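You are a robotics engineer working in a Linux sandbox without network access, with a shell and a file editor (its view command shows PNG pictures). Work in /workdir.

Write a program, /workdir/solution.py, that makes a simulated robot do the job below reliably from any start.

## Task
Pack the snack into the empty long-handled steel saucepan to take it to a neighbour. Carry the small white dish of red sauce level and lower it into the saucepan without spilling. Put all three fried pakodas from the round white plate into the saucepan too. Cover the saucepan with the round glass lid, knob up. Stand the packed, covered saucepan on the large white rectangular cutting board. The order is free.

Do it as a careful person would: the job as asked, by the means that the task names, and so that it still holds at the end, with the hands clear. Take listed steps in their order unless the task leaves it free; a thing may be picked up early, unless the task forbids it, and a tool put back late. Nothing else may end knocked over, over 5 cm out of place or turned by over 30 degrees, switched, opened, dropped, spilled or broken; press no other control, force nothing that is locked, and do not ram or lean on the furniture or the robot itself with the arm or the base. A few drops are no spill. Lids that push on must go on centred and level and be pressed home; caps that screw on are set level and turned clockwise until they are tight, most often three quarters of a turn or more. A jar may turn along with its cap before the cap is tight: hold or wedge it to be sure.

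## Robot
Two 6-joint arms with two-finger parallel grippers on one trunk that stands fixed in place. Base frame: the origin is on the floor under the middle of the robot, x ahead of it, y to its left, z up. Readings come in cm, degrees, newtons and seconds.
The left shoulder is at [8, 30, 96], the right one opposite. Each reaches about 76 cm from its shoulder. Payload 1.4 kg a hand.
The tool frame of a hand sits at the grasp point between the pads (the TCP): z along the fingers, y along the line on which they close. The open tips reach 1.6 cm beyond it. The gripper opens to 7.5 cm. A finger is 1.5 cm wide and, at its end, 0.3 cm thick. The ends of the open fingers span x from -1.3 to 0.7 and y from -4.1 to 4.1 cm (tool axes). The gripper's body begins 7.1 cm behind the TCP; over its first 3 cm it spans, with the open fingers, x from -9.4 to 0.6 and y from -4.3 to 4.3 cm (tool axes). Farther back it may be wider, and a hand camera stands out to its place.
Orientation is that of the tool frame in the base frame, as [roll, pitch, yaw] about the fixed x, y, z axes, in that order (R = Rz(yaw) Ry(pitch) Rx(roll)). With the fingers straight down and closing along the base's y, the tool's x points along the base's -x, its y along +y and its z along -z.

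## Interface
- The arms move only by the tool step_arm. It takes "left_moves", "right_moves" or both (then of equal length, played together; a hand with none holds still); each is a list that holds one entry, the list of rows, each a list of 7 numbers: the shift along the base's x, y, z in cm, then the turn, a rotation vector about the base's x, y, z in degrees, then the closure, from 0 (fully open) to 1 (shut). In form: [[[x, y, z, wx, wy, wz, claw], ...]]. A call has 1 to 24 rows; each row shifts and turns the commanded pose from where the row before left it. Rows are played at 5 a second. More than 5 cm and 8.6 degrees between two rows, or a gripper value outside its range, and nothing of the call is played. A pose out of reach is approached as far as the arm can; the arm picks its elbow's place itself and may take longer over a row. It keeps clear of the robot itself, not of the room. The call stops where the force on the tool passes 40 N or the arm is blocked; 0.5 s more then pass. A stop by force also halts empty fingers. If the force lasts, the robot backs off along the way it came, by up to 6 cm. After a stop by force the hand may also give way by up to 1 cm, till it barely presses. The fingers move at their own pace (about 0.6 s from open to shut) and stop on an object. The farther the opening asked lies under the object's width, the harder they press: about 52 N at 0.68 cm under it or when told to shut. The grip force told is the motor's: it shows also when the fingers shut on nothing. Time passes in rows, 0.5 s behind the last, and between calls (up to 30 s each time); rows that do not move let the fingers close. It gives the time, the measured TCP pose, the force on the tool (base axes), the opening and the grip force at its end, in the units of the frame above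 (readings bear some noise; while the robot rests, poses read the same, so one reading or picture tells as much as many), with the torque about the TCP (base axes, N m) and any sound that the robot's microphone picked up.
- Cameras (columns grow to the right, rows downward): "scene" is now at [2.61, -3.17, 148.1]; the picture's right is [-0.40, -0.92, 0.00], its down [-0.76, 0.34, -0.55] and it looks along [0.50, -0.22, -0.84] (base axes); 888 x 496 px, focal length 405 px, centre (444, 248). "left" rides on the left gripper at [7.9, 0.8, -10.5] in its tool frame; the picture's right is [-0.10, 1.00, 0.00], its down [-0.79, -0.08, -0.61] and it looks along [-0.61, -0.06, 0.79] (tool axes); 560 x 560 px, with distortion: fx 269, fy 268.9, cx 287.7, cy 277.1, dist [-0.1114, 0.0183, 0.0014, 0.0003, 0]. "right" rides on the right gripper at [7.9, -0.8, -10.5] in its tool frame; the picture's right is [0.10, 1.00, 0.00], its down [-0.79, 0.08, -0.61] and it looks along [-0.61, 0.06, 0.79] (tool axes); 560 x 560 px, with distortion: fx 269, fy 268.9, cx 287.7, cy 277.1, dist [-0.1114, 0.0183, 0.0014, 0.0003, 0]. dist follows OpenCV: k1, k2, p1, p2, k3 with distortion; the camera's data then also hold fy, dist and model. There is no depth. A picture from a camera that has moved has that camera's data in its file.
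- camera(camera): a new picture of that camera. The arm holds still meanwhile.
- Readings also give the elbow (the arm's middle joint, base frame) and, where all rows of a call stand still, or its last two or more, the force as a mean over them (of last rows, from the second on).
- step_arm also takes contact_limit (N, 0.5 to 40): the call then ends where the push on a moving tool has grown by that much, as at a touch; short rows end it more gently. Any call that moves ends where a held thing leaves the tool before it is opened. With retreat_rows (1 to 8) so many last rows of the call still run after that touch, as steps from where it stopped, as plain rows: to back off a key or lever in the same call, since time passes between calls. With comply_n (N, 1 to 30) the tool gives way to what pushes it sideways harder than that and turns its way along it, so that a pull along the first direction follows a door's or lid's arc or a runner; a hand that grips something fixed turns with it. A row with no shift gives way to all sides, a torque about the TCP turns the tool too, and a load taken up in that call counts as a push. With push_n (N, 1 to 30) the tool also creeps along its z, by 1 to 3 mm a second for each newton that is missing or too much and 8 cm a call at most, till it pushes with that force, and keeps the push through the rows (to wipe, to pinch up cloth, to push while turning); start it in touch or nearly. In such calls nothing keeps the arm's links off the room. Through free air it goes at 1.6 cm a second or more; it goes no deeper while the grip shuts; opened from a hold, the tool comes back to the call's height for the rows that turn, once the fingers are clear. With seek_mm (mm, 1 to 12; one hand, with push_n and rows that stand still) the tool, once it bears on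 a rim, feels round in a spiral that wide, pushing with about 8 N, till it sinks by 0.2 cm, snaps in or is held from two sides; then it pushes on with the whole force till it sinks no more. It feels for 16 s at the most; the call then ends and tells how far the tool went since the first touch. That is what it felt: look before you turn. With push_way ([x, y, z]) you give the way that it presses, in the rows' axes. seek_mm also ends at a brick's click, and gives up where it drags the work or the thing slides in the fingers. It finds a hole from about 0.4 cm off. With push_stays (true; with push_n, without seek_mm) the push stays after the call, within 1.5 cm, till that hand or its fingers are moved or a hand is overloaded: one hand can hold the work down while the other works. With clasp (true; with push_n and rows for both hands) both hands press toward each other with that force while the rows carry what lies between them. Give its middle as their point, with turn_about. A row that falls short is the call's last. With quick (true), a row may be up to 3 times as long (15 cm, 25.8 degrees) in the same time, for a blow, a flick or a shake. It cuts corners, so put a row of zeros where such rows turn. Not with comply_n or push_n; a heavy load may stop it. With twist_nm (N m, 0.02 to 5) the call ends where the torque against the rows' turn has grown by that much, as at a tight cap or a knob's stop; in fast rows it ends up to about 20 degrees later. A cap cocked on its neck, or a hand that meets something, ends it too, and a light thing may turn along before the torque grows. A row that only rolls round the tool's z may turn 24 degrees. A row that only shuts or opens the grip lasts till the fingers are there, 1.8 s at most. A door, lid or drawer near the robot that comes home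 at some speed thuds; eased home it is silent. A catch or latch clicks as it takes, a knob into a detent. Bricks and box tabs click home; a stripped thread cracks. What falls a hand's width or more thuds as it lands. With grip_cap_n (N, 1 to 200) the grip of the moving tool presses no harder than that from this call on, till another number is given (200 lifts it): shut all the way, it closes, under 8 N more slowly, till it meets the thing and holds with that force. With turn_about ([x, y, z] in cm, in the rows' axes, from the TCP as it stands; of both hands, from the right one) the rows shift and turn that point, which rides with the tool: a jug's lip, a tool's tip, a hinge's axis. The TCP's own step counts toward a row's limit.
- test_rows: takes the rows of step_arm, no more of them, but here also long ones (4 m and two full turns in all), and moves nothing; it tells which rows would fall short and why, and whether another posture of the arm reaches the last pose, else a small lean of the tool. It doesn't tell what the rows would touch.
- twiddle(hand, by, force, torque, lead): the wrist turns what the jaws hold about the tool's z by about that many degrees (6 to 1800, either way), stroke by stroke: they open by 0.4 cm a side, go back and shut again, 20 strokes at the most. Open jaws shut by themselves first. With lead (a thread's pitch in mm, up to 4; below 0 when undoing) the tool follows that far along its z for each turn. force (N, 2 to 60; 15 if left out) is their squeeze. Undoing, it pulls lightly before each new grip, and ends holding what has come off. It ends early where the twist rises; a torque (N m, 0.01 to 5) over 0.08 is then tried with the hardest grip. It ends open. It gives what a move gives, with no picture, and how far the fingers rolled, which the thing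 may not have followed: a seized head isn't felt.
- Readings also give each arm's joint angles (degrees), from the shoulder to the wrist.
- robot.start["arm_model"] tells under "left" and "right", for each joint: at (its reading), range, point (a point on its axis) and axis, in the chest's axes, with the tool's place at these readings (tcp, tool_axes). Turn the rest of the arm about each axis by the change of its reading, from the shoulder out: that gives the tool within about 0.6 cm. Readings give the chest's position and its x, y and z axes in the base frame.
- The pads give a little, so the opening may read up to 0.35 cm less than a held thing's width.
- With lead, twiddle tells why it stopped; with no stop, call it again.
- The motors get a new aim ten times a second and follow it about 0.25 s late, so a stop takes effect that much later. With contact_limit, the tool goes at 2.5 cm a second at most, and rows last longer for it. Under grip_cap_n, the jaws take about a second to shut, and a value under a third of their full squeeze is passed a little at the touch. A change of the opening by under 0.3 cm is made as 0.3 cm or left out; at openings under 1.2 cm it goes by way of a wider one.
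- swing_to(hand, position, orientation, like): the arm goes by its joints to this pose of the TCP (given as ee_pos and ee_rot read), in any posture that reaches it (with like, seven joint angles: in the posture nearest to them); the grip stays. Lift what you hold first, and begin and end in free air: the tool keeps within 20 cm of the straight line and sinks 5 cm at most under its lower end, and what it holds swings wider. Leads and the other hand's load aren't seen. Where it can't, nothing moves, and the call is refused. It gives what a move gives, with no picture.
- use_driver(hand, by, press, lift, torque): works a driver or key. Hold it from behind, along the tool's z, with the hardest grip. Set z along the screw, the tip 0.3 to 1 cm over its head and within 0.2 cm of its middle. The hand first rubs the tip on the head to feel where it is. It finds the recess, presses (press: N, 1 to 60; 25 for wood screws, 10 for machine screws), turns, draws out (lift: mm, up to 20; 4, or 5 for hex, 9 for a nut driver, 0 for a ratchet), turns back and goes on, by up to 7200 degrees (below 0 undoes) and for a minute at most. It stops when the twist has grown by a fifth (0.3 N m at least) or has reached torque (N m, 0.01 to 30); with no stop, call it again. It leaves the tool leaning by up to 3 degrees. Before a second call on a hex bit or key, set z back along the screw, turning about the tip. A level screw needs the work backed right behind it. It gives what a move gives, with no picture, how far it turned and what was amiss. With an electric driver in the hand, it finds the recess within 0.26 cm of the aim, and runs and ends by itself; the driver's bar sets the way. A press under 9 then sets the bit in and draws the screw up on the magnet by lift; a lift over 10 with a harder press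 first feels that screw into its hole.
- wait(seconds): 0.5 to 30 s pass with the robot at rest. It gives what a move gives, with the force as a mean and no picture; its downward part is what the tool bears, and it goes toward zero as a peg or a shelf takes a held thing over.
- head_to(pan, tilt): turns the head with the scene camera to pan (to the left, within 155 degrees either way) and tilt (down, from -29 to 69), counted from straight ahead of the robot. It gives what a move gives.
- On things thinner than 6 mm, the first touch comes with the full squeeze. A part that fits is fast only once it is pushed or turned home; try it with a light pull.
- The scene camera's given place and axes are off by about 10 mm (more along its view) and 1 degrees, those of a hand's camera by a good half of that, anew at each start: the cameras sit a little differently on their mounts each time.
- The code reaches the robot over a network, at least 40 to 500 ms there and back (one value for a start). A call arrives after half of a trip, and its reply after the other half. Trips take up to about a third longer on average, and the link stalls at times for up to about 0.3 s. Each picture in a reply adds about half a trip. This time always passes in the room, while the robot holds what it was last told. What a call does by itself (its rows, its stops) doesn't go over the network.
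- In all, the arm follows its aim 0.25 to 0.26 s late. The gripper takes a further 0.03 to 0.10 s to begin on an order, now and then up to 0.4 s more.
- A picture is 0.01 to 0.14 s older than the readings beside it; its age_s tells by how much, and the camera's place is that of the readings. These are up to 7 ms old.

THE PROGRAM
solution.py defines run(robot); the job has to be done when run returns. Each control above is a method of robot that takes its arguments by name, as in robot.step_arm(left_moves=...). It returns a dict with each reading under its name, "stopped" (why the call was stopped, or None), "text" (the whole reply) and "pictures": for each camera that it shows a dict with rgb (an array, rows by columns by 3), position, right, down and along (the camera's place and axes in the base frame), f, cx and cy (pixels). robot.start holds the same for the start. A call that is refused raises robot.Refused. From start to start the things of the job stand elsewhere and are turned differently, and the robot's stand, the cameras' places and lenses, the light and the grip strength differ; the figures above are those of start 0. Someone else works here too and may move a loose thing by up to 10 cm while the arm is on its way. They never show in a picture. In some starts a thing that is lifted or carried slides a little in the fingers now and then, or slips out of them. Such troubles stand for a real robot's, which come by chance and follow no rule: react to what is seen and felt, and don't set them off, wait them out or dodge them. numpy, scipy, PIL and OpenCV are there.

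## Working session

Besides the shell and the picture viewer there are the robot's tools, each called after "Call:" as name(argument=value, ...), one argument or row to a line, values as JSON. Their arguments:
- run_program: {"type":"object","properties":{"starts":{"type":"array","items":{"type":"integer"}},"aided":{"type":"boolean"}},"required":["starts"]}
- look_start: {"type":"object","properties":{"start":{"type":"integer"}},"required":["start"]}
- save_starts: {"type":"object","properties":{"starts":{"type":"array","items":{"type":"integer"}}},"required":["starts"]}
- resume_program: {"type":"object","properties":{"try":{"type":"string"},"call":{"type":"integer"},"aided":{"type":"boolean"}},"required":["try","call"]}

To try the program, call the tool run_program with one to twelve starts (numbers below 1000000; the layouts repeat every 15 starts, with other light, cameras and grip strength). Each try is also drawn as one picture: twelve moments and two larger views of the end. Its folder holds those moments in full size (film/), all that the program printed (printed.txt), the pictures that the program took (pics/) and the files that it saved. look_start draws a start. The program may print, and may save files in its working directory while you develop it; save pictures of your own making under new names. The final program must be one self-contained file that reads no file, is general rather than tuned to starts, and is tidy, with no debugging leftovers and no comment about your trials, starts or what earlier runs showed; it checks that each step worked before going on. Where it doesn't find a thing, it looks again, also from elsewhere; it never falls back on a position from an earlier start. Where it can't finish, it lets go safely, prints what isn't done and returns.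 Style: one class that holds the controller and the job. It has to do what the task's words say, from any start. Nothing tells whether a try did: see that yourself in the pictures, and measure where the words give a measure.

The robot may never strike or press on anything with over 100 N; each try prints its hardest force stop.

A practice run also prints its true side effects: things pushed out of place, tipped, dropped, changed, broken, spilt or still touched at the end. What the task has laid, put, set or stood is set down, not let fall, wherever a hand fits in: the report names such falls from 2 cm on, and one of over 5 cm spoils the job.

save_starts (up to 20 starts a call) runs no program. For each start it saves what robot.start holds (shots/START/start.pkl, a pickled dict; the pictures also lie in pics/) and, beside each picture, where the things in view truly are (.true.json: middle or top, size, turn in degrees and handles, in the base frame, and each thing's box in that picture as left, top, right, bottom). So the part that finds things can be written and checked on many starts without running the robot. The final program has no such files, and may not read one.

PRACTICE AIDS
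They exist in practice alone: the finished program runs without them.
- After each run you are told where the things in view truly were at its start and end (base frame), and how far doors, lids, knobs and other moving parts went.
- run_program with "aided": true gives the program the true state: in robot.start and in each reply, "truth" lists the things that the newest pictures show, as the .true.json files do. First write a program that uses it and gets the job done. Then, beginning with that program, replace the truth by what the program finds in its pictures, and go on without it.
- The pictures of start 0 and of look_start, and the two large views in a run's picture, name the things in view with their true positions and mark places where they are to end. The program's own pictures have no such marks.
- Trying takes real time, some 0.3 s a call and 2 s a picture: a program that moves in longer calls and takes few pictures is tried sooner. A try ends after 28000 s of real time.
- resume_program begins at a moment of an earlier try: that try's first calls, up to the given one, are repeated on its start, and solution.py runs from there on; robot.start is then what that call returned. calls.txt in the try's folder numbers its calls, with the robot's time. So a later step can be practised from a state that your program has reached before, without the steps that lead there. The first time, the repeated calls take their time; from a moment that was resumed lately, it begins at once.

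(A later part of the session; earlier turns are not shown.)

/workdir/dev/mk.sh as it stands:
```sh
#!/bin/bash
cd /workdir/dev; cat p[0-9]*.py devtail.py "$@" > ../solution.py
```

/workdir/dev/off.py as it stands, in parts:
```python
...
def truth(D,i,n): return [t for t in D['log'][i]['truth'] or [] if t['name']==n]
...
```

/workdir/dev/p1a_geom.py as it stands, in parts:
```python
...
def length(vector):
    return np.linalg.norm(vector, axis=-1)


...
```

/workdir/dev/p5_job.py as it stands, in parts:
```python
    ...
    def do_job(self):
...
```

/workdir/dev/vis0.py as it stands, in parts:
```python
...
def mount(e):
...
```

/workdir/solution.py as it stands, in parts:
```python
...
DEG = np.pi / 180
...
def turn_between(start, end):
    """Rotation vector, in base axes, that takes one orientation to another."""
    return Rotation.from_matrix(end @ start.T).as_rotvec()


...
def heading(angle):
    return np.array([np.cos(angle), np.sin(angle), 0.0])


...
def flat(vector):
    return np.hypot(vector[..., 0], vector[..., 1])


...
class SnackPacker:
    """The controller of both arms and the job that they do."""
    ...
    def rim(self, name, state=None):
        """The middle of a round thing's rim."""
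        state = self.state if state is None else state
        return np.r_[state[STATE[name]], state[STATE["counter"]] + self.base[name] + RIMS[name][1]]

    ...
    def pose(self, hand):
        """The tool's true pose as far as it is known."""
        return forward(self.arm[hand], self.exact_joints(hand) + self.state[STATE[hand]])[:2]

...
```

```bash
cd /workdir/dev; cat p4_look.py p5_job.py
```

```text
    # ------------------------------------------------------------------------ looking round

    def prepare(self):
        """Raise the hands, fit each hand camera's mount against the bright wall, and clear the view."""
        self.move_both({hand: (at_height(self.pose(hand)[0], self.counter + 15), self.pose(hand)[1]) for hand in HANDS})
        waiting = HANDS
        for azimuth, tilt in ((0, 105), (0, 120), (25, 110), (-15, 95)):
            self.move_both({hand: (np.array([40.0, SIDE[hand] * 32.0, self.counter + 32]),
                                   leaning(SIDE[hand] * azimuth * DEG, tilt * DEG)) for hand in waiting})
            waiting = [hand for hand in waiting if not self.calibrate_mount(hand)]
            if not waiting:
                break
        for gap in (4.5, 2.5, 0.4):
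            self.claw = dict.fromkeys(HANDS, 1 - gap / 7.5)
            self.play({hand: [np.zeros(6)] * 3 for hand in HANDS})
            for hand in HANDS:
                self.mount[hand].masks[self.gap(hand)] = gripper_outline(self.picture(hand))[0]
        self.claw = dict.fromkeys(HANDS, 0.0)
        self.move_both({hand: self.park_pose(hand) for hand in HANDS})

    def survey(self):
        """Find everything with the head camera, turning the head where something doesn't show."""
        missing = [name for name in ("plate", "board", "pan", "dish", "lid") if not self.shut_in(name)]
        for pan, tilt in ((-8, 52), (-20, 47), (10, 56), (-35, 55)):
            self.reading = self.robot.head_to(pan=pan, tilt=tilt)
            view = self.picture("scene")
            for name in list(missing):
                if self.sight(view, name) is not None or self.sight(view, name, [52, -10], 60) is not None:
                    missing.remove(name)
                    if name == "pan":
                        self.handle = self.handle_in([view])
                    if name == "plate":
                        self.loose = self.see_pakodas(view, [], self.pakoda_level(self.rim("plate")), 9.0)
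            if not missing:
                return view
        raise Setback("nowhere in view: " + ", ".join(missing))

    def shut_in(self, name):
        """Whether the saucepan's wall or its lid hides a thing from the head."""
        return self.in_pan(self.rim("dish")) and self.base["dish"] > 0 if name == "dish" else \
            name == "pan" and self.base["lid"] > LID_ON_PAN - 1

    def handle_in(self, views):
        return wrap(sum(handle_scores(view, self.rim("pan")) for view in views).argmax() * DEG)

    def pakoda_level(self, place):
        """The middle of a pakoda that lies at a place."""
        floor = self.pan_floor if self.in_pan(place) else self.counter + max(
            PLATE_FLOOR * (flat(place - self.rim("plate")) < RIMS["plate"][0]), RIMS["board"][1] * (self.on_board(place) > 0))
        return at_height(place, floor + PAKODA_MIDDLE)

    def look(self, hand, points, rots):
        """Take a picture from where the hand camera sees points best, with the tool turned much
        like one of the given orientations."""
        mount, middle = self.mount[hand], points.mean(axis=0)
        which, untilt, swing, rise, distance = grid(np.arange(len(rots)), degrees(0, 30, 10), degrees(-20, 20, 20),
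                                                    degrees(25, 85, 10), [15, 19, 23, 28, 34])
        rots = turn(untilt[:, None] * heading(bearing(rots[which, :, 2]) + np.pi / 2)) @ rots[which]
        axes = mount.axes @ np.swapaxes(rots, 1, 2)
        eyes = middle + distance[:, None] * (np.outer(np.sin(rise), UP)
                                             - np.cos(rise)[:, None] * heading(bearing(axes[:, 2]) + swing))
        positions = eyes - rots @ mount.position
        liking = (12 * self.in_view(mount.view, eyes, axes, points).mean(axis=1) - 0.06 * distance - 1.5 * untilt
                  + 2.5 * np.minimum(rise, 55 * DEG) - 0.3 * length(turn_between(self.pose(hand)[1], rots)))
        scores = self.rate(hand, [(positions, rots)], liking, self.body(hand, 7.5), self.obstacles(), 3.0, 1.0)
        if np.isinf(scores.max()):
            raise Setback(f"the {hand} hand has no place to look from")
        self.travel(hand, positions[scores.argmax()], rots[scores.argmax()])
        return self.picture(hand)

    def look_at(self, hand, name, rot=None, roll=0.0):
        """Find a thing with a hand camera, from other sides too if need be; gives the picture."""
        for swing in degrees(0, 50, 25) * [0, 1, -0.5]:
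            middle = self.place_of(name)
            facing = leaning(self.radial(hand, middle) + swing, 40 * DEG, roll) if rot is None or swing else rot
            view = self.look(hand, middle + circle(3.0 if name == "pakoda" else RIMS[name][0] + 1.5, 16), facing[None])
            if self.sight_all(view, name) is not None:
                return view
        raise Setback(f"the {name} isn't where it was")

    def calibrate(self):
        """Learn the offsets of each arm's joints from views of the same things in unlike postures."""
        views = []
        for hand, name in (("left", "plate"), ("right", "lid")):
            for roll in (-60 * DEG, 60 * DEG):
                self.look_at(hand, name, roll=SIDE[hand] * roll)
            views.append(self.look_at(hand, "pan"))
            self.park(hand)
        self.handle = self.handle_in(views + [self.survey()])

    def look_into_pan(self, hand):
        """Find the saucepan and the pakodas in it."""
        floor = at_height(self.rim("pan"), self.pan_floor + PAKODA_MIDDLE)
        points = np.vstack([floor + circle(6.0, 20), floor + circle(3.0, 8), self.rim("pan") + circle(9.5, 10)])
        view = self.look(hand, points, leaning(self.radial(hand, floor), 30 * DEG, degrees(-100, 100, 25)))
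        if self.sight(view, "pan") is None or flat(self.rim("pan") - floor) > 2.5:
            raise Setback("the saucepan isn't where it was")
        self.packed = self.see_pakodas(view, self.packed, self.pakoda_level(self.rim("pan")), 6.8)
        return view

    def check_place(self, hand, name):
        """Where a thing is now, by the hand camera or else by the head; its last place if both are blocked."""
        was = self.place_of(name)
        place = self.find(self.picture(hand), name)
        if place is None and name == "pakoda":
            raise Setback("the pakoda isn't where it was")
        if place is None:
            place = self.find(self.picture("scene"), name)
        return was if place is None else place

    # ------------------------------------------------------------------------ taking and setting down

    def grasps(self, hand, name):
        """The best grasp of each kind that a hand has of a thing."""
        middle = self.place_of(name)
        radial, swings = self.radial(hand, middle), degrees(-50, 50, 10)
        kinds = len(swings)
        if name == "pakoda":
            tilt, roll, swing = grid(degrees(4, 34, 6), degrees(-100, 100, 20), swings)
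            rots = leaning(radial + swing, tilt, roll)
            positions, liking = middle - rots @ PAKODA_IN_HAND, -np.abs(tilt - 15 * DEG) - 2 * np.abs(rots[:, 2, 1])
        elif name == "lid":
            tilt, swing = grid(degrees(46, 64, 3), swings)
            rots = leaning(radial + swing, tilt)
            positions, liking = middle + KNOB_OVER_RIM * UP + 0 * rots[:, 0], -np.abs(tilt - 50 * DEG)
        else:
            tilts, liked = (degrees(23, 56, 3), 26 * DEG) if name == "dish" else (degrees(45, 65, 5), 50 * DEG)
            side, tilt, swing = grid([1, -1], tilts, swings)
            positions, rots = pinch_pose(name, middle, radial + swing, side, tilt)
            liking, kinds = -3 * np.abs(tilt - liked), kinds if name == "dish" else 1
        grip = GRIPS[name]
        scores = self.rate(hand, [(positions + grip.height * UP, rots), (positions, rots)], liking - 0.4 * np.abs(swing),
                           hand_points(grip.gap, self.mount[hand], 1.2), self.obstacles("knob" if name == "lid" else name),
                           0.9 if name == "pakoda" else 1.8).reshape(-1, kinds)
        best = (scores.argmax(axis=1) + kinds * np.arange(len(scores)))[np.isfinite(scores.max(axis=1))]
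        if not len(best):
            raise Setback(f"the {hand} hand can't get at the {name}")
        return SimpleNamespace(middle=middle, positions=positions[best], rots=rots[best], scores=scores.ravel()[best])

    def plan_carry(self, hand, name, spots, liking, support, entry=None, grasps=None):
        """The best way to take a thing and set it down level at one of the spots, or None.

        The liking is given for each spot, or for each spot and each of the turns in TURNS.
        """
        grasps = grasps or (self.held.grasp if self.held else self.grasps(hand, name))
        shapes = np.array([thing_points(name, self.handle + angle) for angle in TURNS])
        room = clearance(spots[:, None, None] + shapes, self.obstacles("counter", "floors", *support, *self.parts(name)))
        liking = np.where(room > 0.1, liking - 2 * np.maximum(GRIPS[name].room - room, 0) ** 2 - 0.1 * np.abs(TURNS), -np.inf)
        spot, angle = np.nonzero(np.isfinite(liking))
        grasp, pair = grid(np.arange(len(grasps.scores)), np.arange(len(spot)))
        spot, angle = spot[pair], angle[pair]
        if not len(spot):
            return None
        positions, rots = carried(grasps.positions[grasp], grasps.rots[grasp], grasps.middle, spots[spot], TURNS[angle])
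        keys = [positions + HOVER * UP, positions]
        if entry is not None:
            keys.insert(0, positions + entry - spots[spot])
        scores = self.rate(hand, [(key, rots) for key in keys], grasps.scores[grasp] + liking[spot, angle],
                           hand_points(GRIPS[name].parting, self.mount[hand], 0.8 if entry is not None else 2.0),
                           self.obstacles(*self.parts(name)), 0.9 if entry is not None else 1.8)
        best = scores.argmax()
        if np.isinf(scores[best]):
            return None
        return SimpleNamespace(score=scores[best], middle=grasps.middle, position=grasps.positions[grasp[best]],
                               rot=grasps.rots[grasp[best]], spot=spots[spot[best]], turn=TURNS[angle[best]],
                               keys=[(key[best], rots[best]) for key in keys])

    def take(self, hand, name, planner):
        """Look at a thing, grasp it as the planner says and lift it."""
        grip = GRIPS[name]
        self.park(*set(HANDS) - {hand})
        self.claw[hand] = 1 - grip.gap / 7.5
        for _ in range(3):
            self.look_at(hand, name, needed(planner(), name).rot)
            plan = needed(planner(), name)
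            self.travel(hand, plan.position + grip.height * UP, plan.rot)
            self.move(hand, plan.position + grip.height * UP, plan.rot, within=0.45)
            shift = self.check_place(hand, name) - plan.middle
            if flat(shift) < 1.5:
                break
        else:
            raise Setback(f"the {name} doesn't stay where it is")
        position, middle = plan.position + shift, plan.middle + shift
        if self.move(hand, position, plan.rot, pace=0.8, within=0.25, contact_limit=12) > 0.9:
            raise Setback(f"the hand met something on its way to the {name}")
        self.set_gap(hand, 0, grip.force)
        if not grip.widths[0] < self.gap(hand) < grip.widths[1]:
            raise Setback(f"the fingers missed the {name}")
        position = at_height(position, self.pose(hand)[0][2])
        self.held = SimpleNamespace(
            hand=hand, name=name, width=self.gap(hand), points=(thing_points(name, self.handle) + middle - position) @ plan.rot,
            grasp=SimpleNamespace(middle=middle, positions=position[None], rots=plan.rot[None], scores=np.zeros(1)))
        self.move(hand, position + HOVER * UP, plan.rot, pace=0.7, within=0.8)

    def set_down(self, planner, target=None):
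        """Carry what is held to where the planner says, lower it, let go and rise."""
        hand, name = self.held.hand, self.held.name
        for _ in range(3):
            plan = needed(planner(), name)
            was = self.rim(target) if target else np.zeros(3)
            self.travel(hand, *plan.keys[0])
            self.move(hand, *plan.keys[0], pace=1.0, within=0.4)
            shift = self.check_place(hand, target) - was if target else was
            if flat(shift) < 1.5:
                break
        else:
            raise Setback(f"the {target} doesn't stay where it is")
        keys = [(position + shift, rot) for position, rot in plan.keys]
        for key in keys[1:]:
            if self.move(hand, *key, pace=0.8, within=0.3, contact_limit=14) > 1.2:
                raise Setback(f"the {name} met something on its way down")
        if name != "pakoda":
            self.feel_support(hand, name)
        self.note_set_down(name, plan.spot + shift, plan.turn)
        self.held = None
        self.set_gap(hand, self.gap(hand) + GRIPS[name].parting)
        self.play({hand: self.rows_through(hand, keys[-2::-1], 1.2)})

    def feel_support(self, hand, name):
        """Press lightly down, to make sure that something bears what is held."""
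        for _ in range(3):
            before = self.pose(hand)[0]
            self.play({hand: [np.array([0, 0, -0.4, 0, 0, 0])] * 2 + [np.zeros(6)]})
            if before[2] - self.pose(hand)[0][2] < 0.35:
                return
        raise Setback(f"nothing bears the {name}")

    def note_set_down(self, name, spot, angle):
        """Bring the estimates up to date with where a thing and what it holds have been put."""
        if name == "pakoda":
            self.loose.pop(0)
            self.packed.append(self.pakoda_level(spot))
            return
        moves = {name: spot}
        if name == "pan":
            def along(point):
                return carried(point, np.eye(3), self.rim("pan"), spot, angle)[0]

            if self.in_pan(self.rim("dish")):
                moves["dish"] = along(self.rim("dish"))
            self.packed, self.handle = [along(place) for place in self.packed], wrap(self.handle + angle)
        for thing, place in moves.items():
            self.base[thing] += place[2] - self.rim(thing)[2]
            self.state[STATE[thing]] = place[:2]
            self.forget(thing, 0.6)

    def resting(self, name, places, base):
        """Where a thing's rim is when it stands at places on a support of this height."""
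        places = np.atleast_2d(places)
        return np.c_[places[:, :2], np.full(len(places), self.counter + base + RIMS[name][1])]

    # ------------------------------------------------------------------------ the job

    def bring_pan_near(self):
        """Unless it stands so already, stand the saucepan where the left hand can work deep inside it."""
        def liking(spots, handles):
            away = np.abs(wrap(handles - self.radial("left", spots)[:, None] + 65 * DEG))
            return (-0.5 * np.maximum(self.distance("left", spots) - PACKING_DISTANCE, 0)[:, None] ** 2
                    - 8 * np.maximum(away - 55 * DEG, 0) ** 2)

        def planner():
            pan = self.rim("pan")
            nearest = min(pan[0], self.rim("lid")[0] - 0.5, self.rim("plate")[0] - 1.5)
            spots = np.stack(grid(nearest + np.arange(0, 9, 1.5), np.arange(-15, 25, 1.0)), 1)
            spots = self.resting("pan", spots, 0)
            spots = spots[np.abs(self.distance("left", spots) - PACKING_DISTANCE) < 4]
            merit = liking(spots, self.handle + TURNS) - 0.03 * flat(spots - pan)[:, None]
            return self.plan_carry("right", "pan", spots, merit, ())

        if liking(self.rim("pan")[None], np.array([self.handle])).item() < -2.5:
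            self.take("right", "pan", planner)
            self.set_down(planner)

    def plan_insertion(self, grasps=None):
        """The best way to stand the dish in the saucepan, to one side as the left arm sees it."""
        pan = self.rim("pan")
        radial = self.radial("left", pan)
        angle, radius = grid(degrees(-175, 180, 10), [2.7, 3.1])
        spots = self.resting("dish", pan + radius[:, None] * heading(radial + angle), self.base["pan"] + PAN_FLOOR)
        liking = -2 * np.abs(np.abs(angle) - 85 * DEG) * (len(self.packed) < 3) + 0.6 * (radius - 3)
        entry = pan + (RIMS["dish"][1] + 1.2) * UP - 1.5 * heading(radial)
        return self.plan_carry("left", "dish", spots, liking[:, None], ("pan",), entry, grasps)

    def dish_spot(self):
        """Where in the saucepan the dish stands or is going to stand."""
        if self.in_pan(self.rim("dish")):
            return self.rim("dish")
        side, tilt = grid([1, -1], degrees(23, 29, 3))
        positions, rots = pinch_pose("dish", np.zeros(3), np.full(len(side), self.radial("left", self.rim("pan"))), side, tilt)
        grasps = SimpleNamespace(middle=np.zeros(3), positions=positions, rots=rots, scores=np.zeros(len(side)))
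        return needed(self.plan_insertion(grasps), "dish").spot

    def plan_slot(self):
        """The best way to lay a pakoda in the saucepan. The side away from the dish's spot is
        filled from as near to the left shoulder as the hand gets."""
        pan = self.rim("pan")
        radial = self.radial("left", pan)
        angle, radius = grid(degrees(-135, 135, 7.5), [3.8, 4.5, 5.2])
        slots = self.pakoda_level(pan) + radius[:, None] * heading(radial + angle)
        room = np.min([flat(slots - self.dish_spot()) - 2.5] + [flat(slots - place) for place in self.packed], axis=0)
        room -= 2 * PAKODA_RADIUS
        slot, swing, tilt, roll = grid(np.flatnonzero(room > -0.8), degrees(-80, 80, 20), degrees(4, 36, 8),
                                       degrees(-120, 120, 15))
        if not len(slot):
            return None
        rots = leaning(radial + swing, tilt, roll)
        body = hand_points((self.held.width if self.held else 3.4) + GRIPS["pakoda"].parting, self.mount["left"], 0.8)
        fall = np.maximum(0.3 - PAKODA_MIDDLE - ((body - PAKODA_IN_HAND) @ rots[:, 2].T).min(axis=0), 0.2)
        positions = slots[slot] + np.outer(fall, UP) - rots @ PAKODA_IN_HAND
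        entry = pan + (PAKODA_MIDDLE + 1.8) * UP - 1.5 * heading(radial) - rots @ PAKODA_IN_HAND
        liking = 2 * np.abs(angle[slot]) - 3 * np.maximum(0.6 - room[slot], 0) ** 2 + 0.4 * radius[slot] - fall
        keys = [entry, positions + HOVER * UP, positions]
        obstacles = self.obstacles("pakoda", "packed") + [upright(place, 0.6, place[2] + 0.4) for place in self.packed]
        scores = self.rate("left", [(key, rots) for key in keys], liking, body, obstacles, 0.9)
        best = scores.argmax()
        if np.isinf(scores[best]):
            return None
        return SimpleNamespace(score=scores[best], spot=slots[slot[best]], turn=0.0,
                               keys=[(key[best], rots[best]) for key in keys])

    def pack_pakodas(self):
        def planner():
            grasps = self.grasps("left", "pakoda")
            best = (grasps.scores - 0.8 * length(turn_between(grasps.rots, slot.keys[0][1]))).argmax()
            return SimpleNamespace(middle=grasps.middle, position=grasps.positions[best], rot=grasps.rots[best])

        self.bring_pan_near()
        self.park("right")
        for _ in range(5):
            self.look_into_pan("left")
            if len(self.packed) >= 3 and not self.loose:
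                return
            if not self.loose:
                raise Setback("a pakoda is missing")
            self.loose.sort(key=lambda place: self.distance("left", place))
            slot = needed(self.plan_slot(), "pakoda")
            self.take("left", "pakoda", planner)
            self.set_down(self.plan_slot, "pan")
        raise Setback("the pakodas aren't all in the saucepan")

    def pack_dish(self):
        """Lower the dish into the saucepan. Where the hand can't take it steeply enough for that,
        the dish first goes onto the empty plate, which is nearer."""
        def to_plate():
            spots = self.resting("dish", self.rim("plate"), PLATE_FLOOR)
            return self.plan_carry("left", "dish", spots, np.zeros((1, 1)), ("plate",))

        if not self.in_pan(self.rim("dish")):
            self.bring_pan_near()
            direct = self.plan_insertion()
            if (direct is None or direct.score < -2.5) and flat(self.rim("dish") - self.rim("plate")) > 4:
                self.take("left", "dish", to_plate)
                self.set_down(to_plate, "plate")
            self.take("left", "dish", self.plan_insertion)
            self.set_down(self.plan_insertion, "pan")
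        view = self.look_into_pan("left")
        if self.sight(view, "dish", within=4) is None or not self.in_pan(self.rim("dish")):
            raise Setback("the dish doesn't show in the saucepan")

    def stand_on_board(self):
        def planner():
            deep, wide = self.board_axes()
            back, aside = grid(np.arange(-4.2, 0.1, 0.7), np.arange(-9, 9.1, 1.5))
            spots = self.resting("pan", self.rim("board") + np.outer(back, deep) + np.outer(aside, wide), RIMS["board"][1])
            liking = (-0.6 * np.maximum(10.5 - self.on_board(spots), 0) ** 2
                      - 0.25 * np.maximum(self.distance("right", spots) - 60, 0) ** 2)
            under_hand = np.maximum(np.abs(wrap(self.handle + TURNS - self.radial("right", spots)[:, None])) - 140 * DEG, 0)
            return self.plan_carry("right", "pan", spots, liking[:, None] - 4 * under_hand, ("board",))

        if self.on_board(self.rim("pan")) < 8:
            self.take("right", "pan", planner)
            self.set_down(planner, "board")
        self.look_at("right", "pan")
        if self.on_board(self.rim("pan")) < 8:
            raise Setback("the saucepan doesn't stand on the board")

    def cover(self):
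        def planner():
            spots = self.resting("lid", self.rim("pan"), self.base["pan"] + LID_ON_PAN)
            return self.plan_carry("right", "lid", spots, np.zeros((1, 1)), ("pan", "handle"))

        self.take("right", "lid", planner)
        self.set_down(planner, "pan")
        self.look_at("right", "lid")

    def recover(self):
        """Put back what is held, let go, clear the view and look at everything anew."""
        if self.held:
            hand, name, grasp = self.held.hand, self.held.name, self.held.grasp
            keys = [(grasp.positions[0] + rise * UP, grasp.rots[0]) for rise in (HOVER, 0)]
            self.set_down(lambda: SimpleNamespace(spot=grasp.middle, turn=0.0, keys=keys))
        for hand in HANDS:
            if self.claw[hand] == 1:
                self.set_gap(hand, self.gap(hand) + 1.5)
        self.park(*HANDS)
        self.survey()

    def do_job(self):
        steps = [self.survey, self.calibrate, self.pack_pakodas, self.pack_dish, self.stand_on_board, self.cover]
        self.prepare()
        setbacks = 0
        while steps and setbacks < 6:
            try:
                if setbacks:
                    self.recover()
                while steps:
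                    steps[0]()
                    steps.pop(0)
            except Setback as setback:
                print("Setback:", setback)
                setbacks += 1
        self.park(*HANDS)
```

```bash
cd /workdir/dev; cat devtail.py e7.py off.py view.py sim.py lay.py; nproc; free -g
```

```text
import pickle,builtins,traceback
np.set_printoptions(precision=2,suppress=True,linewidth=200)
_out=open('out.txt','w')
def print(*a): builtins.print(*a,file=_out,flush=True)
class Spy:
    def __init__(s,robot):
        s.robot=robot;s.start=robot.start;s.Refused=robot.Refused;s.log=[];s.last=robot.start;s.tag='';s.truth={};s.calls=0;s.owner=None;s.note(robot.start)
    def note(s,r):
        fresh={}
        for t in r.get('truth') or []: fresh.setdefault(t['name'],[]).append(t)
        s.truth.update(fresh);s.fresh=fresh
    def __getattr__(s,name):
        def call(**kw):
            r=getattr(s.robot,name)(**kw);s.calls+=1;s.note(r)
            if name=='camera':
                c=kw['camera'];o=s.owner
                s.log.append(dict(tag=s.tag,call=s.calls,cam=c,pic=r['pictures'][c],read={k:v for k,v in s.last.items() if k not in('pictures','truth')},truth=r.get('truth'),state=o.state.copy(),cov=o.cov.copy(),base=dict(o.base)))
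            elif 'time_s' in r:
                s.last=r
                for l in r['text'].split('\n'):
                    if 'reach' in l or 'sound' in l or 'hear' in l: print('   !',s.calls,l)
                if r['stopped']: print('   STOP',s.calls,r['stopped'])
            return r
        return call
class Dev(SnackPacker):
    def __init__(s,robot):
        s.spy=Spy(robot);s.spy.owner=s;SnackPacker.__init__(s,s.spy)
    def tag(s,t): s.spy.tag=t
    def say(s,h,t=''):
        r=s.reading;print(f'[{s.spy.calls} {r["time_s"]}s]',t,h,s.pose(h)[0],'gap',r[h+'_finger_gap'],'grip',r[h+'_grasp_force'],'F',r.get(h+'_mean force',r[h+'_contact_force']),'M',r[h+'_moment'])
    def tell(s,*names):
        for n in names:
            for t in s.spy.truth.get(n,[]):
                c=np.array(t['centre'])
                if n=='saucepan': c=c-8.3*heading(t['yaw']*DEG)
                print('      truth',n,c,'yaw',t['yaw'],'tilt',t['tilt'],t['foot_top_z'],'' if n in s.spy.fresh else '(old)')
    def snap(s,cam,t=''):
        s.tag(t);return s.picture(cam)
    def save(s):
        pickle.dump(dict(start=s.spy.start,log=s.spy.log,mount=s.mount,end={k:v for k,v in vars(s).items() if k not in('robot','spy')}),open('log.pkl','wb'))
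def run(robot):
    b=Dev(robot)
    try: main(b)
    except Exception: print(traceback.format_exc());builtins.print('EXC')
    finally: b.save()
def survey(b):
    b.tag('wall');b.prepare();v=b.snap('scene','survey')
    for n in ('plate','lid','pan','dish'): print(n,b.sight(v,n,[52,-10],60))
def azim(b,h,p): return bearing(p-b.arm[h].points[0])
def pinch(rim,radius,az,s,theta,phi,depth,ahead=0.3):
    rot=turn(UP*az)@turn([-s*phi,0,0])@leaning(0,theta)
    point=rim+radius*heading(az+s*np.pi/2)-UP*depth-ahead*heading(az)
    return point-rot@[0.7,0,1.6],rot
def tr(b,n):
    t=b.spy.truth[n][0];c=np.array(t['centre'])
    if n=='saucepan': c=c-8.3*heading(t['yaw']*DEG)
    return c
def main(b):
    L,R='left','right';survey(b)
    h=R;c=b.rim('pan');az=azim(b,h,c)
    b.move(h,c+[0,0,10]-6*heading(az),leaning(az,35*DEG),straight=False,pace=4)
    print(b.sight(b.snap(h,'pan far'),'pan'));b.tell('saucepan')
    for th,phi,d in ((50,10,3),(60,5,2.5),(25,10,3.5)):
        c=b.rim('pan');az=azim(b,h,c)-10*DEG
        p,rot=pinch(c,8.1,az,-1,th*DEG,phi*DEG,d,0)
        b.set_gap(h,4.5,60)
        b.move(h,p+[0,0,d+3],rot,within=.3)
        c=b.sight(b.snap(h,'pan near'),'pan');print('---',th,phi,d,'seen',c);b.tell('saucepan')
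        if c is None: c=b.rim('pan')
        p,rot=pinch(c,8.1,az,-1,th*DEG,phi*DEG,d,0)
        b.move(h,p,rot,pace=1,within=.2);b.say(h,'at')
        b.set_gap(h,0);b.set_gap(h,0);b.say(h,'shut');b.tell('saucepan')
        p,r2=b.pose(h)
        b.move(h,p+[0,0,3],rot,pace=.6,within=.4);b.snap(h,f'up {th} {phi} {d}');b.say(h,'up');b.tell('saucepan');print('rot err',turn_between(rot,b.pose(h)[1])/DEG)
        b.move(h,p,rot,pace=.6,within=.4);b.say(h,'down');b.set_gap(h,4.5);b.move(h,p+[0,0,d+3],rot,pace=1)
    b.snap('scene');b.tell('saucepan');pan=tr(b,'saucepan')
    # lid
    b.set_gap(h,6.5);c=b.rim('lid');az=azim(b,h,c)
    b.move(h,at_height(c,102)-6*heading(az),leaning(az,35*DEG),straight=False,pace=4)
    c=b.sight(b.snap(h,'lid far'),'lid');print(c);b.tell('saucepan lid')
    rot=leaning(az,55*DEG);b.move(h,at_height(c,96)-7*heading(az),rot,within=.4)
    c2=b.sight(b.snap(h,'lid near'),'lid');print(c2);c=c if c2 is None else c2
    p=c+[0,0,4.0];b.move(h,p,rot,pace=1,within=.2);b.snap(h,'lid at');b.set_gap(h,0);b.say(h,'lid');b.tell('saucepan lid')
    p,_=b.pose(h)
    b.move(h,p+[0,0,13],rot,within=.4);b.snap(h,'lid up');b.say(h,'lid up');b.tell('saucepan lid')
    az=azim(b,h,pan);rot=leaning(az,55*DEG)
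    b.move(h,at_height(pan,p[2]+12),rot,within=.3);b.snap(h,'lid over');b.snap('scene','lid over');b.tell('saucepan lid','saucepan')
    for dz in (10.5,9.5,8.8,8.2):
        b.move(h,at_height(pan,p[2]+dz),rot,pace=.5);b.say(h,f'lid {dz}');b.tell('saucepan lid')
    b.set_gap(h,6.5);b.snap(h,'lid on');b.tell('saucepan lid','saucepan')
    b.move(h,at_height(pan,p[2]+15)-4*heading(az),rot);b.snap('scene','lid on');b.snap(h,'lid on')
    # handle
    b.set_gap(h,4.5)
    for th,zt,r in ((20,-2.0,13.5),(20,-.5,12.5)):
        c=tr(b,'saucepan');hd=b.spy.truth['saucepan'][0]['yaw']*DEG
        rot=leaning(hd-np.pi,th*DEG);p=at_height(c+r*heading(hd),95.5)-rot@[-1.5,0,zt]
        b.move(h,at_height(p,103),rot,within=.3);b.snap(h,'handle');b.move(h,p,rot,within=.3);b.set_gap(h,0);b.say(h,'handle');b.tell('saucepan')
        b.move(h,p+[0,0,3],rot,pace=.6,within=.4);b.snap(h,'handle up');b.snap('scene','up');b.say(h,'up');b.tell('saucepan','saucepan lid');print('rot err',turn_between(rot,b.pose(h)[1])/DEG)
        b.robot.wait(seconds=5);b.tell('saucepan')
        b.move(h,p,rot,pace=.6,within=.4);b.set_gap(h,4.5);b.move(h,at_height(p,103),rot)
import view as V,glob,os,sys,pickle
_src=''.join(open(f'/workdir/dev/{f}').read() for f in sorted(os.listdir('/workdir/dev')) if f[0]=='p' and f[1].isdigit() and f.endswith('.py'))
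exec(_src)
np.set_printoptions(precision=2,suppress=True,linewidth=200)
class Fake:
    def camera(s,camera): return {'pictures':{camera:s.pic}}
def at(D,i):
    r=Fake();r.start=D['start'];b=SnackPacker(r);b.mount=D['mount'];e=D['log'][i]
    b.reading=e['read'];n=len(e['state']);b.state[:n]=e['state'];b.cov[:n,:n]=e['cov'];b.base.update(e['base']);r.pic=e['pic']
    for k,v in e.get('extra',{}).items(): setattr(b,k,v)
    return b,b.picture(e['cam'])
def truth(D,i,n): return [t for t in D['log'][i]['truth'] or [] if t['name']==n]
def draw(v,curves,S=1,im=None):
    im=cv2.resize(v.rgb,None,fx=S,fy=S,interpolation=cv2.INTER_CUBIC) if im is None else im
    for c,col in zip(curves,[(0,255,0),(255,0,255),(0,255,255),(255,255,0)]*9):
        for p in c: cv2.circle(im,tuple(int(x) for x in np.clip((p+.5)*S,-999,9999)),1,col,-1)
    return im if v.camera=='scene' else np.ascontiguousarray(im[::-1,::-1])
def rect(c,s,z):
    P=np.array([[-1,-1],[1,-1],[1,1],[-1,1],[-1,-1]])*np.array(s)/2+c
    return np.vstack([np.c_[np.linspace(a,b,40)[3:-3],np.full(34,z)] for a,b in zip(P,P[1:])])
def true_pose(b,v,T,spans=(25,20,12,8,5,3,3)):
    h=v.camera;c=np.array(T['dip dish'][:2]+[89.95])
    B=rect(T['plastic board'][:2],[26,38],88.1);B[68:,2]=87.1
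    shapes=[circle(9.96,144)+(T['side plate'][:2]+[88.9]),B,c+silhouette('dish',v.position-c)]
    x=np.zeros(6)
    def px(x,s): return to_pixels(v,(s-v.position-x[:3])@(v.axes@turn(x[3:]).T).T)
    for span in spans:
        obs=[]
        for s in shapes:
            p=px(x,s);n,o,cl,_=find_edges(v,p,span);obs.append((p+n*o[:,None],n,cl))
        f=least_squares(lambda x:np.r_[np.concatenate([(((px(x,s)-t)*n).sum(1))[cl] for s,(t,n,cl) in zip(shapes,obs)]),x/[1,1,1,.05,.05,.05]],x,loss='cauchy',f_scale=span/5);x=f.x
    m=b.mount[h];axes=v.axes@turn(x[3:]).T;tool=axes.T@m.axes;tcp=v.position+x[:3]-tool@m.position
    return tcp,tool,np.median(np.abs(f.fun)),[px(x,s) for s in shapes]
import pickle,sys,glob,numpy as np,cv2
from PIL import Image
def folder(n):
    n=str(n).split(':')
    return glob.glob(f'/workdir/runs/{int(n[0]):03d}_'+('start'+n[1] if len(n)>1 else '*'))[0]
def load(n):
    return pickle.load(open(folder(n)+'/log.pkl','rb'))
def sheet(ims,cols,path,scale=1):
    h=max(i.shape[0] for i in ims);w=max(i.shape[1] for i in ims)
    rows=(len(ims)+cols-1)//cols
    W=np.zeros((rows*h,cols*w,3),np.uint8)
    for k,i in enumerate(ims): W[(k//cols)*h:(k//cols)*h+i.shape[0],(k%cols)*w:(k%cols)*w+i.shape[1]]=i
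    if scale!=1: W=cv2.resize(W,None,fx=scale,fy=scale,interpolation=cv2.INTER_AREA if scale<1 else cv2.INTER_CUBIC)
    Image.fromarray(W).save(path)
def label(im,t):
    im=im.copy(); cv2.putText(im,t,(4,16),0,0.55,(0,0,0),3);cv2.putText(im,t,(4,16),0,0.55,(0,255,0),1); return im
def up(e):
    im=e['pic']['rgb']
    return im if e['cam']=='scene' else np.ascontiguousarray(im[::-1,::-1])
if __name__=='__main__':
    L=load(sys.argv[1])['log']
    if len(sys.argv)==2:
        print([(i,e['cam'][0],e['tag']) for i,e in enumerate(L)])
    else:
        idx=eval(sys.argv[2]); cols=int(sys.argv[3]) if len(sys.argv)>3 else 3
        sheet([label(up(L[i]),f"{i} {L[i]['cam']} {L[i]['tag']}") for i in idx],cols,'/workdir/pics/v.png',float(sys.argv[4]) if len(sys.argv)>4 else 1)
# kinematic stand-in for the robot: checks the planning on all layouts
exec(open('off.py').read())
import lay,time,traceback
START=pickle.load(open('../shots/0/start.pkl','rb'));MOUNT=V.load(10)['mount'];PIC=V.load(10)['log'][0]['pic']
class Kin:
    def __init__(s):
        s.start=START;s.r={k:v for k,v in START.items() if k!='pictures'};s.t=0;s.calls=0
    def step_arm(s,**kw):
        b=s.b;s.calls+=1
        for h in HANDS:
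            if h+'_moves' not in kw: continue
            p,R=b.read_pose(h);q=b.joints(h);rows=np.array(kw[h+'_moves'][0])
            assert length(rows[:,:3]).max()<=5 and length(rows[:,3:6]).max()<=8.6
            for row in rows:
                p=p+row[:3];R=turn(row[3:6]*DEG)@R;q,miss=inverse(b.arm[h],p,R,q)
                if miss>.3: s.log.append(f'MISS{miss:.1f}')
                s.elbow=min(s.elbow,q[2]/DEG)
            p,R,_=forward(b.arm[h],q);J=np.zeros(7);J[JOINTS]=q/DEG;g=7.5*(1-rows[-1,6])
            s.r={**s.r,h+'_ee_pos':p,h+'_ee_rot':Rotation.from_matrix(R).as_euler('xyz',degrees=True),h+'_joint angles':J,h+'_finger_gap':g if g>0 else s.width,'stopped':None}
        s.t+=len(rows)*.2+.9
        return s.r
    def head_to(s,**k): return s.r
class Sim(SnackPacker):
    def __init__(s,l,off=None):
        r=Kin();SnackPacker.__init__(s,r);r.b=s;r.log=[];r.elbow=180;s.mount=MOUNT
        for h in HANDS:
            v=read_picture(PIC);v.hidden=cv2.dilate(MOUNT[h].masks[max(MOUNT[h].masks)],np.ones((15,15)))>0;MOUNT[h].view=v
            if off is not None: s.state[STATE[h]]=off
        for n in ('pan','dish','plate','lid','board'): s.state[STATE[n][:2]]=l[n]
        s.handle=l['handle']*DEG;s.loose=[s.pakoda_level(p) for p in l['pakodas']]
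    def calibrate_mount(s,h): return True
    def prepare(s):
        s.move_both({h:(at_height(s.pose(h)[0],102),s.pose(h)[1]) for h in HANDS});s.move_both({h:s.park_pose(h) for h in HANDS})
    def survey(s): pass
    def handle_in(s,v): return s.handle
    def picture(s,c): return None
    def find(s,v,n): return s.place_of(n)
    def sight(s,v,n,**k): return s.place_of(n)
    def sight_all(s,v,n): return s.place_of(n)
    def see_pakodas(s,v,known,*a): return known
    def feel_support(s,*a): pass
    def recover(s): raise RuntimeError('setback')
    def travel(s,h,p,R):
        try: SnackPacker.travel(s,h,p,R)
        except Setback:
            a,A=s.pose(h);print('TRAVEL',a,np.array(posture(s.arm[h],a,A))/[1,DEG,DEG,DEG],p,np.array(posture(s.arm[h],p,R))/[1,DEG,DEG,DEG],s.spare(h,a,A),s.spare(h,p,R),length(turn_between(A,R))/DEG,traceback.extract_stack()[-2].name);raise
    def look(s,h,pts,rots):
        SnackPacker.look(s,h,pts,rots);p,R=s.pose(h);m=s.mount[h];e=p+R@m.position;d=e-pts.mean(0)
        if VERB: s.robot.log.append(f'(see {s.in_view(m.view,e,m.axes@R.T,pts).mean():.2f} el{np.degrees(np.arctan2(d[2],flat(d))):.0f} d{length(d):.0f})')
    def take(s,h,n,planner):
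        s.robot.width={'dish':.3,'pan':.7,'lid':3.9,'pakoda':3.3}[n];SnackPacker.take(s,h,n,planner)
        g=s.held.grasp;R=g.rots[0];p=g.positions[0]
        if n!='pakoda': s.robot.log.append(f'\n   {n} th{np.degrees(np.arccos(-R[2,2])):.0f} sw{wrap(bearing(R[:,2])-s.radial(h,p))/DEG:.0f} sp{s.spare(h,p,R):.1f}')
    def set_down(s,planner,target=None):
        h,n=s.held.hand,s.held.name;pl=planner()
        if pl is not None:
            P=np.array([k[0] for k in pl.keys])[None];R=np.array([k[1] for k in pl.keys])[None];P,R=between(P,R,5)
            room=clearance(placed(hand_points(s.gap(h)+GRIPS[n].parting,s.mount[h],.6),P,R),s.obstacles('floors','counter',*s.parts(n))).min()
            d=pl.spot-s.rim('pan');w=f'r{flat(d):.1f}@{wrap(bearing(d)-s.radial(h,s.rim("pan")))/DEG:.0f}' if target=='pan' else f'{pl.spot[:2].round(1)} d{s.distance("left" if target!="board" else h,pl.spot):.1f} hd{wrap(s.handle+pl.turn)/DEG:.0f}'
            s.robot.log.append(('\n   pak' if n=='pakoda' else '')+f'-> {w} room{room:.1f} sp{s.spare(h,P,R).min():.1f} sc{pl.score:.1f}')
        SnackPacker.set_down(s,planner,target)
VERB='v' in sys.argv
LID={1:[44.5,-49.5]}
if __name__=='__main__':
  for k in eval(sys.argv[1]):
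    l=lay.layout(k);b=Sim(l);t=time.time()
    try: b.do_job()
    except RuntimeError: pass
    except Exception: traceback.print_exc()
    print(k,f'd{flat(l["pan"]-[8,30]):.1f} hd{l["handle"]} T{b.robot.t:.0f} calls{b.robot.calls} elbow{b.robot.elbow:.0f} cpu{time.time()-t:.0f}',*b.robot.log)
import json,glob,numpy as np
def layout(s):
    T={}
    for f in glob.glob(f'/workdir/shots/{s}/pics/*.true.json'):
        d=json.load(open(f))
        for t in (d if isinstance(d,list) else d['things']):
            if t['name']=='pakoda':
                L=T.setdefault('pakodas',[])
                if not any(np.allclose(t['centre'],c) for c in L): L.append(t['centre'])
            else: T[t['name']]=t
    p=T['saucepan'];y=np.radians(p['yaw'])
    return dict(pan=np.array(p['centre'][:2])-8.3*np.array([np.cos(y),np.sin(y)]),handle=p['yaw'],dish=np.array(T['dip dish']['centre'][:2]),plate=np.array(T['side plate']['centre'][:2]),lid=np.array(T['saucepan lid']['centre'][:2]) if 'saucepan lid' in T else None,board=np.array(T['board']['top'][:2]),byaw=T['board']['yaw'],pakodas=np.array(T['pakodas']))
if __name__=='__main__':
    np.set_printoptions(precision=1,suppress=True)
    for s in range(15):
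        l=layout(s);print(s,*[f'{k} {v}' for k,v in l.items() if k!='pakodas'])
2
               total        used        free      shared  buff/cache   available
Mem:               3           0           3           0           0           3
Swap:              0           0           0
```

```bash
cd /workdir/dev; cp devtail.py devtail_old.txt; cat > devtail.py <<'EOF'

import pickle,builtins,traceback,time,copy,zlib
np.set_printoptions(precision=2,suppress=True,linewidth=200)
_out=open('out.txt','w')
def print(*a): builtins.print(*a,file=_out,flush=True)
NAMES={'pan':'saucepan','dish':'dip dish','plate':'side plate','lid':'saucepan lid','board':'plastic board','pakoda':'pakoda'}
class Spy:
    def __init__(s,robot):
        s.robot=robot;s.start=robot.start;s.Refused=robot.Refused;s.log=[];s.moves=[];s.last=robot.start;s.tag='';s.truth={};s.calls=0;s.owner=None;s.note(robot.start)
    def note(s,r):
        fresh={}
        for t in r.get('truth') or []: fresh.setdefault(t['name'],[]).append(t)
        s.truth.update(fresh);s.fresh=fresh
    def __getattr__(s,name):
        def call(**kw):
            r=getattr(s.robot,name)(**kw);s.calls+=1;s.note(r)
            if name=='camera':
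                c=kw['camera'];o=s.owner
                tag='/'.join(f.name for f in traceback.extract_stack()[:-1] if hasattr(SnackPacker,f.name) and f.name not in('picture','do_job','look'))
                tag='/'.join(dict.fromkeys(tag.split('/')))
                s.log.append(dict(tag=tag,call=s.calls,cam=c,pic=r['pictures'][c],read={k:v for k,v in s.last.items() if k not in('pictures','truth')},truth=r.get('truth'),state=o.state.copy(),cov=o.cov.copy(),base=dict(o.base),
                    extra=copy.deepcopy({k:v for k,v in vars(o).items() if k not in('robot','spy','arm','mount','reading','state','cov','base')})))
                print(f'  pic {len(s.log)-1} [{s.calls} {s.last["time_s"]}s] {c} {tag}')
            elif 'time_s' in r:
                s.last=r;s.moves.append(dict(call=s.calls,name=name,kw=kw,read={k:v for k,v in r.items() if k!='pictures'}))
                for l in r['text'].split('\n'):
                    if 'reach' in l or 'sound' in l or 'hear' in l: print('   !',s.calls,l)
                if r['stopped']: print('   STOP',s.calls,r['stopped'])
            return r
        return call
class Dev(SnackPacker):
    def __init__(s,robot):
        s.spy=Spy(robot);s.spy.owner=s;SnackPacker.__init__(s,s.spy)
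    def say(s,h,t=''):
        r=s.reading;print(f'[{s.spy.calls} {r["time_s"]}s]',t,h,s.pose(h)[0],'gap',r[h+'_finger_gap'],'grip',r[h+'_grasp_force'],'F',r.get(h+'_mean force',r[h+'_contact_force']))
    def true(s,n,near=None):
        T=s.spy.truth.get(NAMES[n])
        if not T: return None
        t=min(T,key=lambda t:flat(np.array(t['centre'])-(near if near is not None else 0)));c=np.array(t['centre'])
        if n=='pan': c=c-8.3*heading(t['yaw']*DEG)
        return c,t
    def tell(s,n,est=None,t0=''):
        x=s.true(n,est)
        if x is None: print('     ',t0,n,'est',est);return
        c,t=x;print('     ',t0,n,'true',c,'yaw',t['yaw'],'tilt',t['tilt'],t['foot_top_z'],'' if NAMES[n] in s.spy.fresh else '(old)','' if est is None else f'err {(est-c)[:2]}')
    def sight(s,view,name,*a,**k):
        r=SnackPacker.sight(s,view,name,*a,**k)
        if r is None: s.tell(name,s.rim(name),'NOT SEEN')
        else: s.tell(name,r,'seen')
        return r
    def see_pakodas(s,view,known,middle,radius):
        r=SnackPacker.see_pakodas(s,view,known,middle,radius)
        print('      pakodas',len(r),*[f'{p} err {(p-s.true("pakoda",p)[0])[:2] if s.true("pakoda",p) else ""}' for p in r])
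        return r
    def move(s,h,p,R,**k):
        r=SnackPacker.move(s,h,p,R,**k);s.say(h,f'move short {r:.2f} rot {length(turn_between(s.pose(h)[1],R))/DEG:.1f}')
        if s.held: s.tell(s.held.name,None if s.held.name!='pakoda' else s.pose(h)[0])
        return r
    def set_gap(s,h,*a,**k):
        SnackPacker.set_gap(s,h,*a,**k);s.say(h,f'gap {a}')
    def take(s,h,n,*a,**k):
        print(f'== take {n} {h}');return SnackPacker.take(s,h,n,*a,**k)
    def set_down(s,*a,**k):
        n=s.held.name;print(f'== set_down {n}',a[1:]);return SnackPacker.set_down(s,*a,**k)
    def save(s):
        for m in s.mount.values(): m.view=SimpleNamespace(**{k:v for k,v in vars(m.view).items() if k not in('fits','fit')})
        pickle.dump(dict(start=s.spy.start,log=s.spy.log,moves=s.spy.moves,mount=s.mount,end={k:v for k,v in vars(s).items() if k not in('robot','spy')}),open('log.pkl','wb'))
def run(robot):
    b=Dev(robot);t=time.process_time()
    try: main(b)
    except Exception: print(traceback.format_exc());builtins.print('EXC')
    finally:
        print('END',b.reading['time_s'],'calls',b.spy.calls,'pics',len(b.spy.log),'cpu',time.process_time()-t);b.save()
EOF
cat > e8.py <<'EOF'
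def main(b):
    b.do_job()
EOF
./mk.sh e8.py; cd ..; python3 -c "import ast;ast.parse(open('solution.py').read())"; ls runs; df -h . | tail -1
```

```text
002_start0
003_start9
004_start0
004_start14
004_start2
004_start5
004_start7
004_start8
005_start0
005_start2
005_start7
005_start8
006_start5
007_start0
008_start0
009_start0
010_start0
/dev/vda        252G  2.1G   80G   3% /
```

Call:
run_program(
  starts=[0,4,9],
  aided=true,
)

```text
start 0: the program ran to its end; ended at 276 s after 136 calls; force stops 0; side effects: pakoda was dropped, not set down; pakoda was let fall 10 cm into its place; pakoda was let fall 4 cm into its place; picture: runs/011_start0/film.png
truly, at the start (base frame, cm): dip dish middle [62.0, 4.0, 88.5], turned -90.0 degrees; saucepan middle [37.2, -6.0, 91.9], turned 172.0 degrees; pakoda middle [49.0, 25.3, 88.9], turned -90.0 degrees; pakoda middle [49.0, 17.3, 88.8], turned -90.0 degrees; pakoda middle [55.5, 21.3, 88.9], turned -90.0 degrees; saucepan lid middle [45.6, -46.4, 89.9], turned -20.0 degrees; board top [72.0, -25.1, 88.1], turned -90.0 degrees; side plate middle [51.5, 21.3, 88.0], turned -90.0 degrees; top drawer middle [60.2, -17.0, 75.2], slid to 0.0 (shut 0.0, open 47.5); plastic board middle [72.0, -25.1, 87.5], turned -90.0 degrees; second drawer middle [60.2, -17.0, 61.4], slid to 0.0 (shut 0.0, open 47.5)
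truly, at the end (base frame, cm): dip dish middle [62.0, 4.0, 88.5], turned -90.0 degrees; saucepan middle [37.7, -4.4, 91.9], turned -156.0 degrees; pakoda middle [41.0, -3.1, 88.8], turned -68.0 degrees; pakoda middle [47.8, 10.7, 88.3], turned 151.0 degrees; pakoda middle [49.5, 18.6, 88.9], turned -78.0 degrees; saucepan lid middle [45.6, -46.4, 89.9], turned -20.0 degrees; board top [72.0, -25.1, 88.1], turned -90.0 degrees
truly, parts that move: top drawer slides from 0 (shut) to 475 (open) mm: 0 at the start, 0 to 0 on the way, 0 at the end; second drawer slides from 0 (shut) to 475 (open) mm: 0 at the start, 0 to 0 on the way, 0 at the end; kitchen scale tare button slides from 0 (shut) to 2 (open) mm: -0 at the start, -0 to -0 on the way, -0 at the end

start 4: the program ran to its end; ended at 502 s after 270 calls; force stops 0; side effects: none; picture: runs/011_start4/film.png
truly, at the start (base frame, cm): dip dish middle [57.0, -1.0, 88.5], turned -90.0 degrees; saucepan middle [50.3, -10.0, 91.9], turned 0.0 degrees; pakoda middle [44.0, 20.3, 88.9], turned -90.0 degrees; pakoda middle [44.0, 12.3, 88.8], turned -90.0 degrees; pakoda middle [50.5, 16.3, 88.9], turned -90.0 degrees; saucepan lid middle [39.6, -44.8, 89.9], turned 26.0 degrees; board top [67.0, -30.1, 88.1], turned -90.0 degrees; side plate middle [46.5, 16.3, 88.0], turned -90.0 degrees
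truly, at the end (base frame, cm): dip dish middle [64.6, -40.2, 90.1], turned -129.0 degrees; saucepan middle [68.3, -46.0, 93.0], turned -73.0 degrees; pakoda middle [68.5, -34.3, 89.9], turned -85.0 degrees; pakoda middle [71.5, -37.9, 89.8], turned -166.0 degrees; pakoda middle [69.8, -42.1, 89.8], turned -138.0 degrees; saucepan lid middle [49.5, -34.3, 94.1], turned 38.0 degrees; board top [67.0, -30.1, 88.1], turned -90.0 degrees
truly, parts that move: top drawer slides from 0 (shut) to 475 (open) mm: 0 at the start, 0 to 0 on the way, 0 at the end; kitchen scale tare button slides from 0 (shut) to 2 (open) mm: -0 at the start, -0 to -0 on the way, -0 at the end; second drawer slides from 0 (shut) to 475 (open) mm: 0 at the start, 0 to 0 on the way, 0 at the end

start 9: the program ran to its end; ended at 445 s after 195 calls; force stops 0; side effects: side plate was pushed out of place; dip dish is still touched; picture: runs/011_start9/film.png
truly, at the start (base frame, cm): dip dish middle [62.0, 4.0, 88.5], turned -90.0 degrees; saucepan middle [38.2, -8.6, 91.9], turned 178.0 degrees; pakoda middle [49.0, 25.3, 88.9], turned -90.0 degrees; pakoda middle [49.0, 17.3, 88.8], turned -90.0 degrees; pakoda middle [55.5, 21.3, 88.9], turned -90.0 degrees; saucepan lid middle [45.6, -34.1, 89.9], turned -104.0 degrees; board top [72.0, -25.1, 88.1], turned -90.0 degrees; side plate middle [51.5, 21.3, 88.0], turned -90.0 degrees; top drawer middle [60.2, -17.0, 75.2], slid to 0.0 (shut 0.0, open 47.5); plastic board middle [72.0, -25.1, 87.5], turned -90.0 degrees; second drawer middle [60.2, -17.0, 61.4], slid to 0.0 (shut 0.0, open 47.5)
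truly, at the end (base frame, cm): dip dish middle [18.6, 53.6, 96.2], turned -34.0 degrees; saucepan middle [37.6, -4.3, 91.9], turned -157.0 degrees; pakoda middle [48.9, 23.6, 88.9], turned -24.0 degrees; pakoda middle [46.1, 4.0, 88.7], turned 119.0 degrees; pakoda middle [50.1, 1.8, 88.7], turned -99.0 degrees; saucepan lid middle [45.6, -34.1, 89.9], turned -104.0 degrees; board top [72.0, -25.1, 88.1], turned -90.0 degrees; side plate middle [45.1, 27.6, 88.0], turned -83.0 degrees
truly, parts that move: top drawer slides from 0 (shut) to 475 (open) mm: 0 at the start, 0 to 0 on the way, 0 at the end; second drawer slides from 0 (shut) to 475 (open) mm: 0 at the start, 0 to 0 on the way, 0 at the end; tap spout turns from 0 (shut) to 60 (open) degrees: 0 at the start, 0 to 0 on the way, 0 at the end; kitchen scale tare button slides from 0 (shut) to 2 (open) mm: -0 at the start, -0 to -0 on the way, -0 at the end
```

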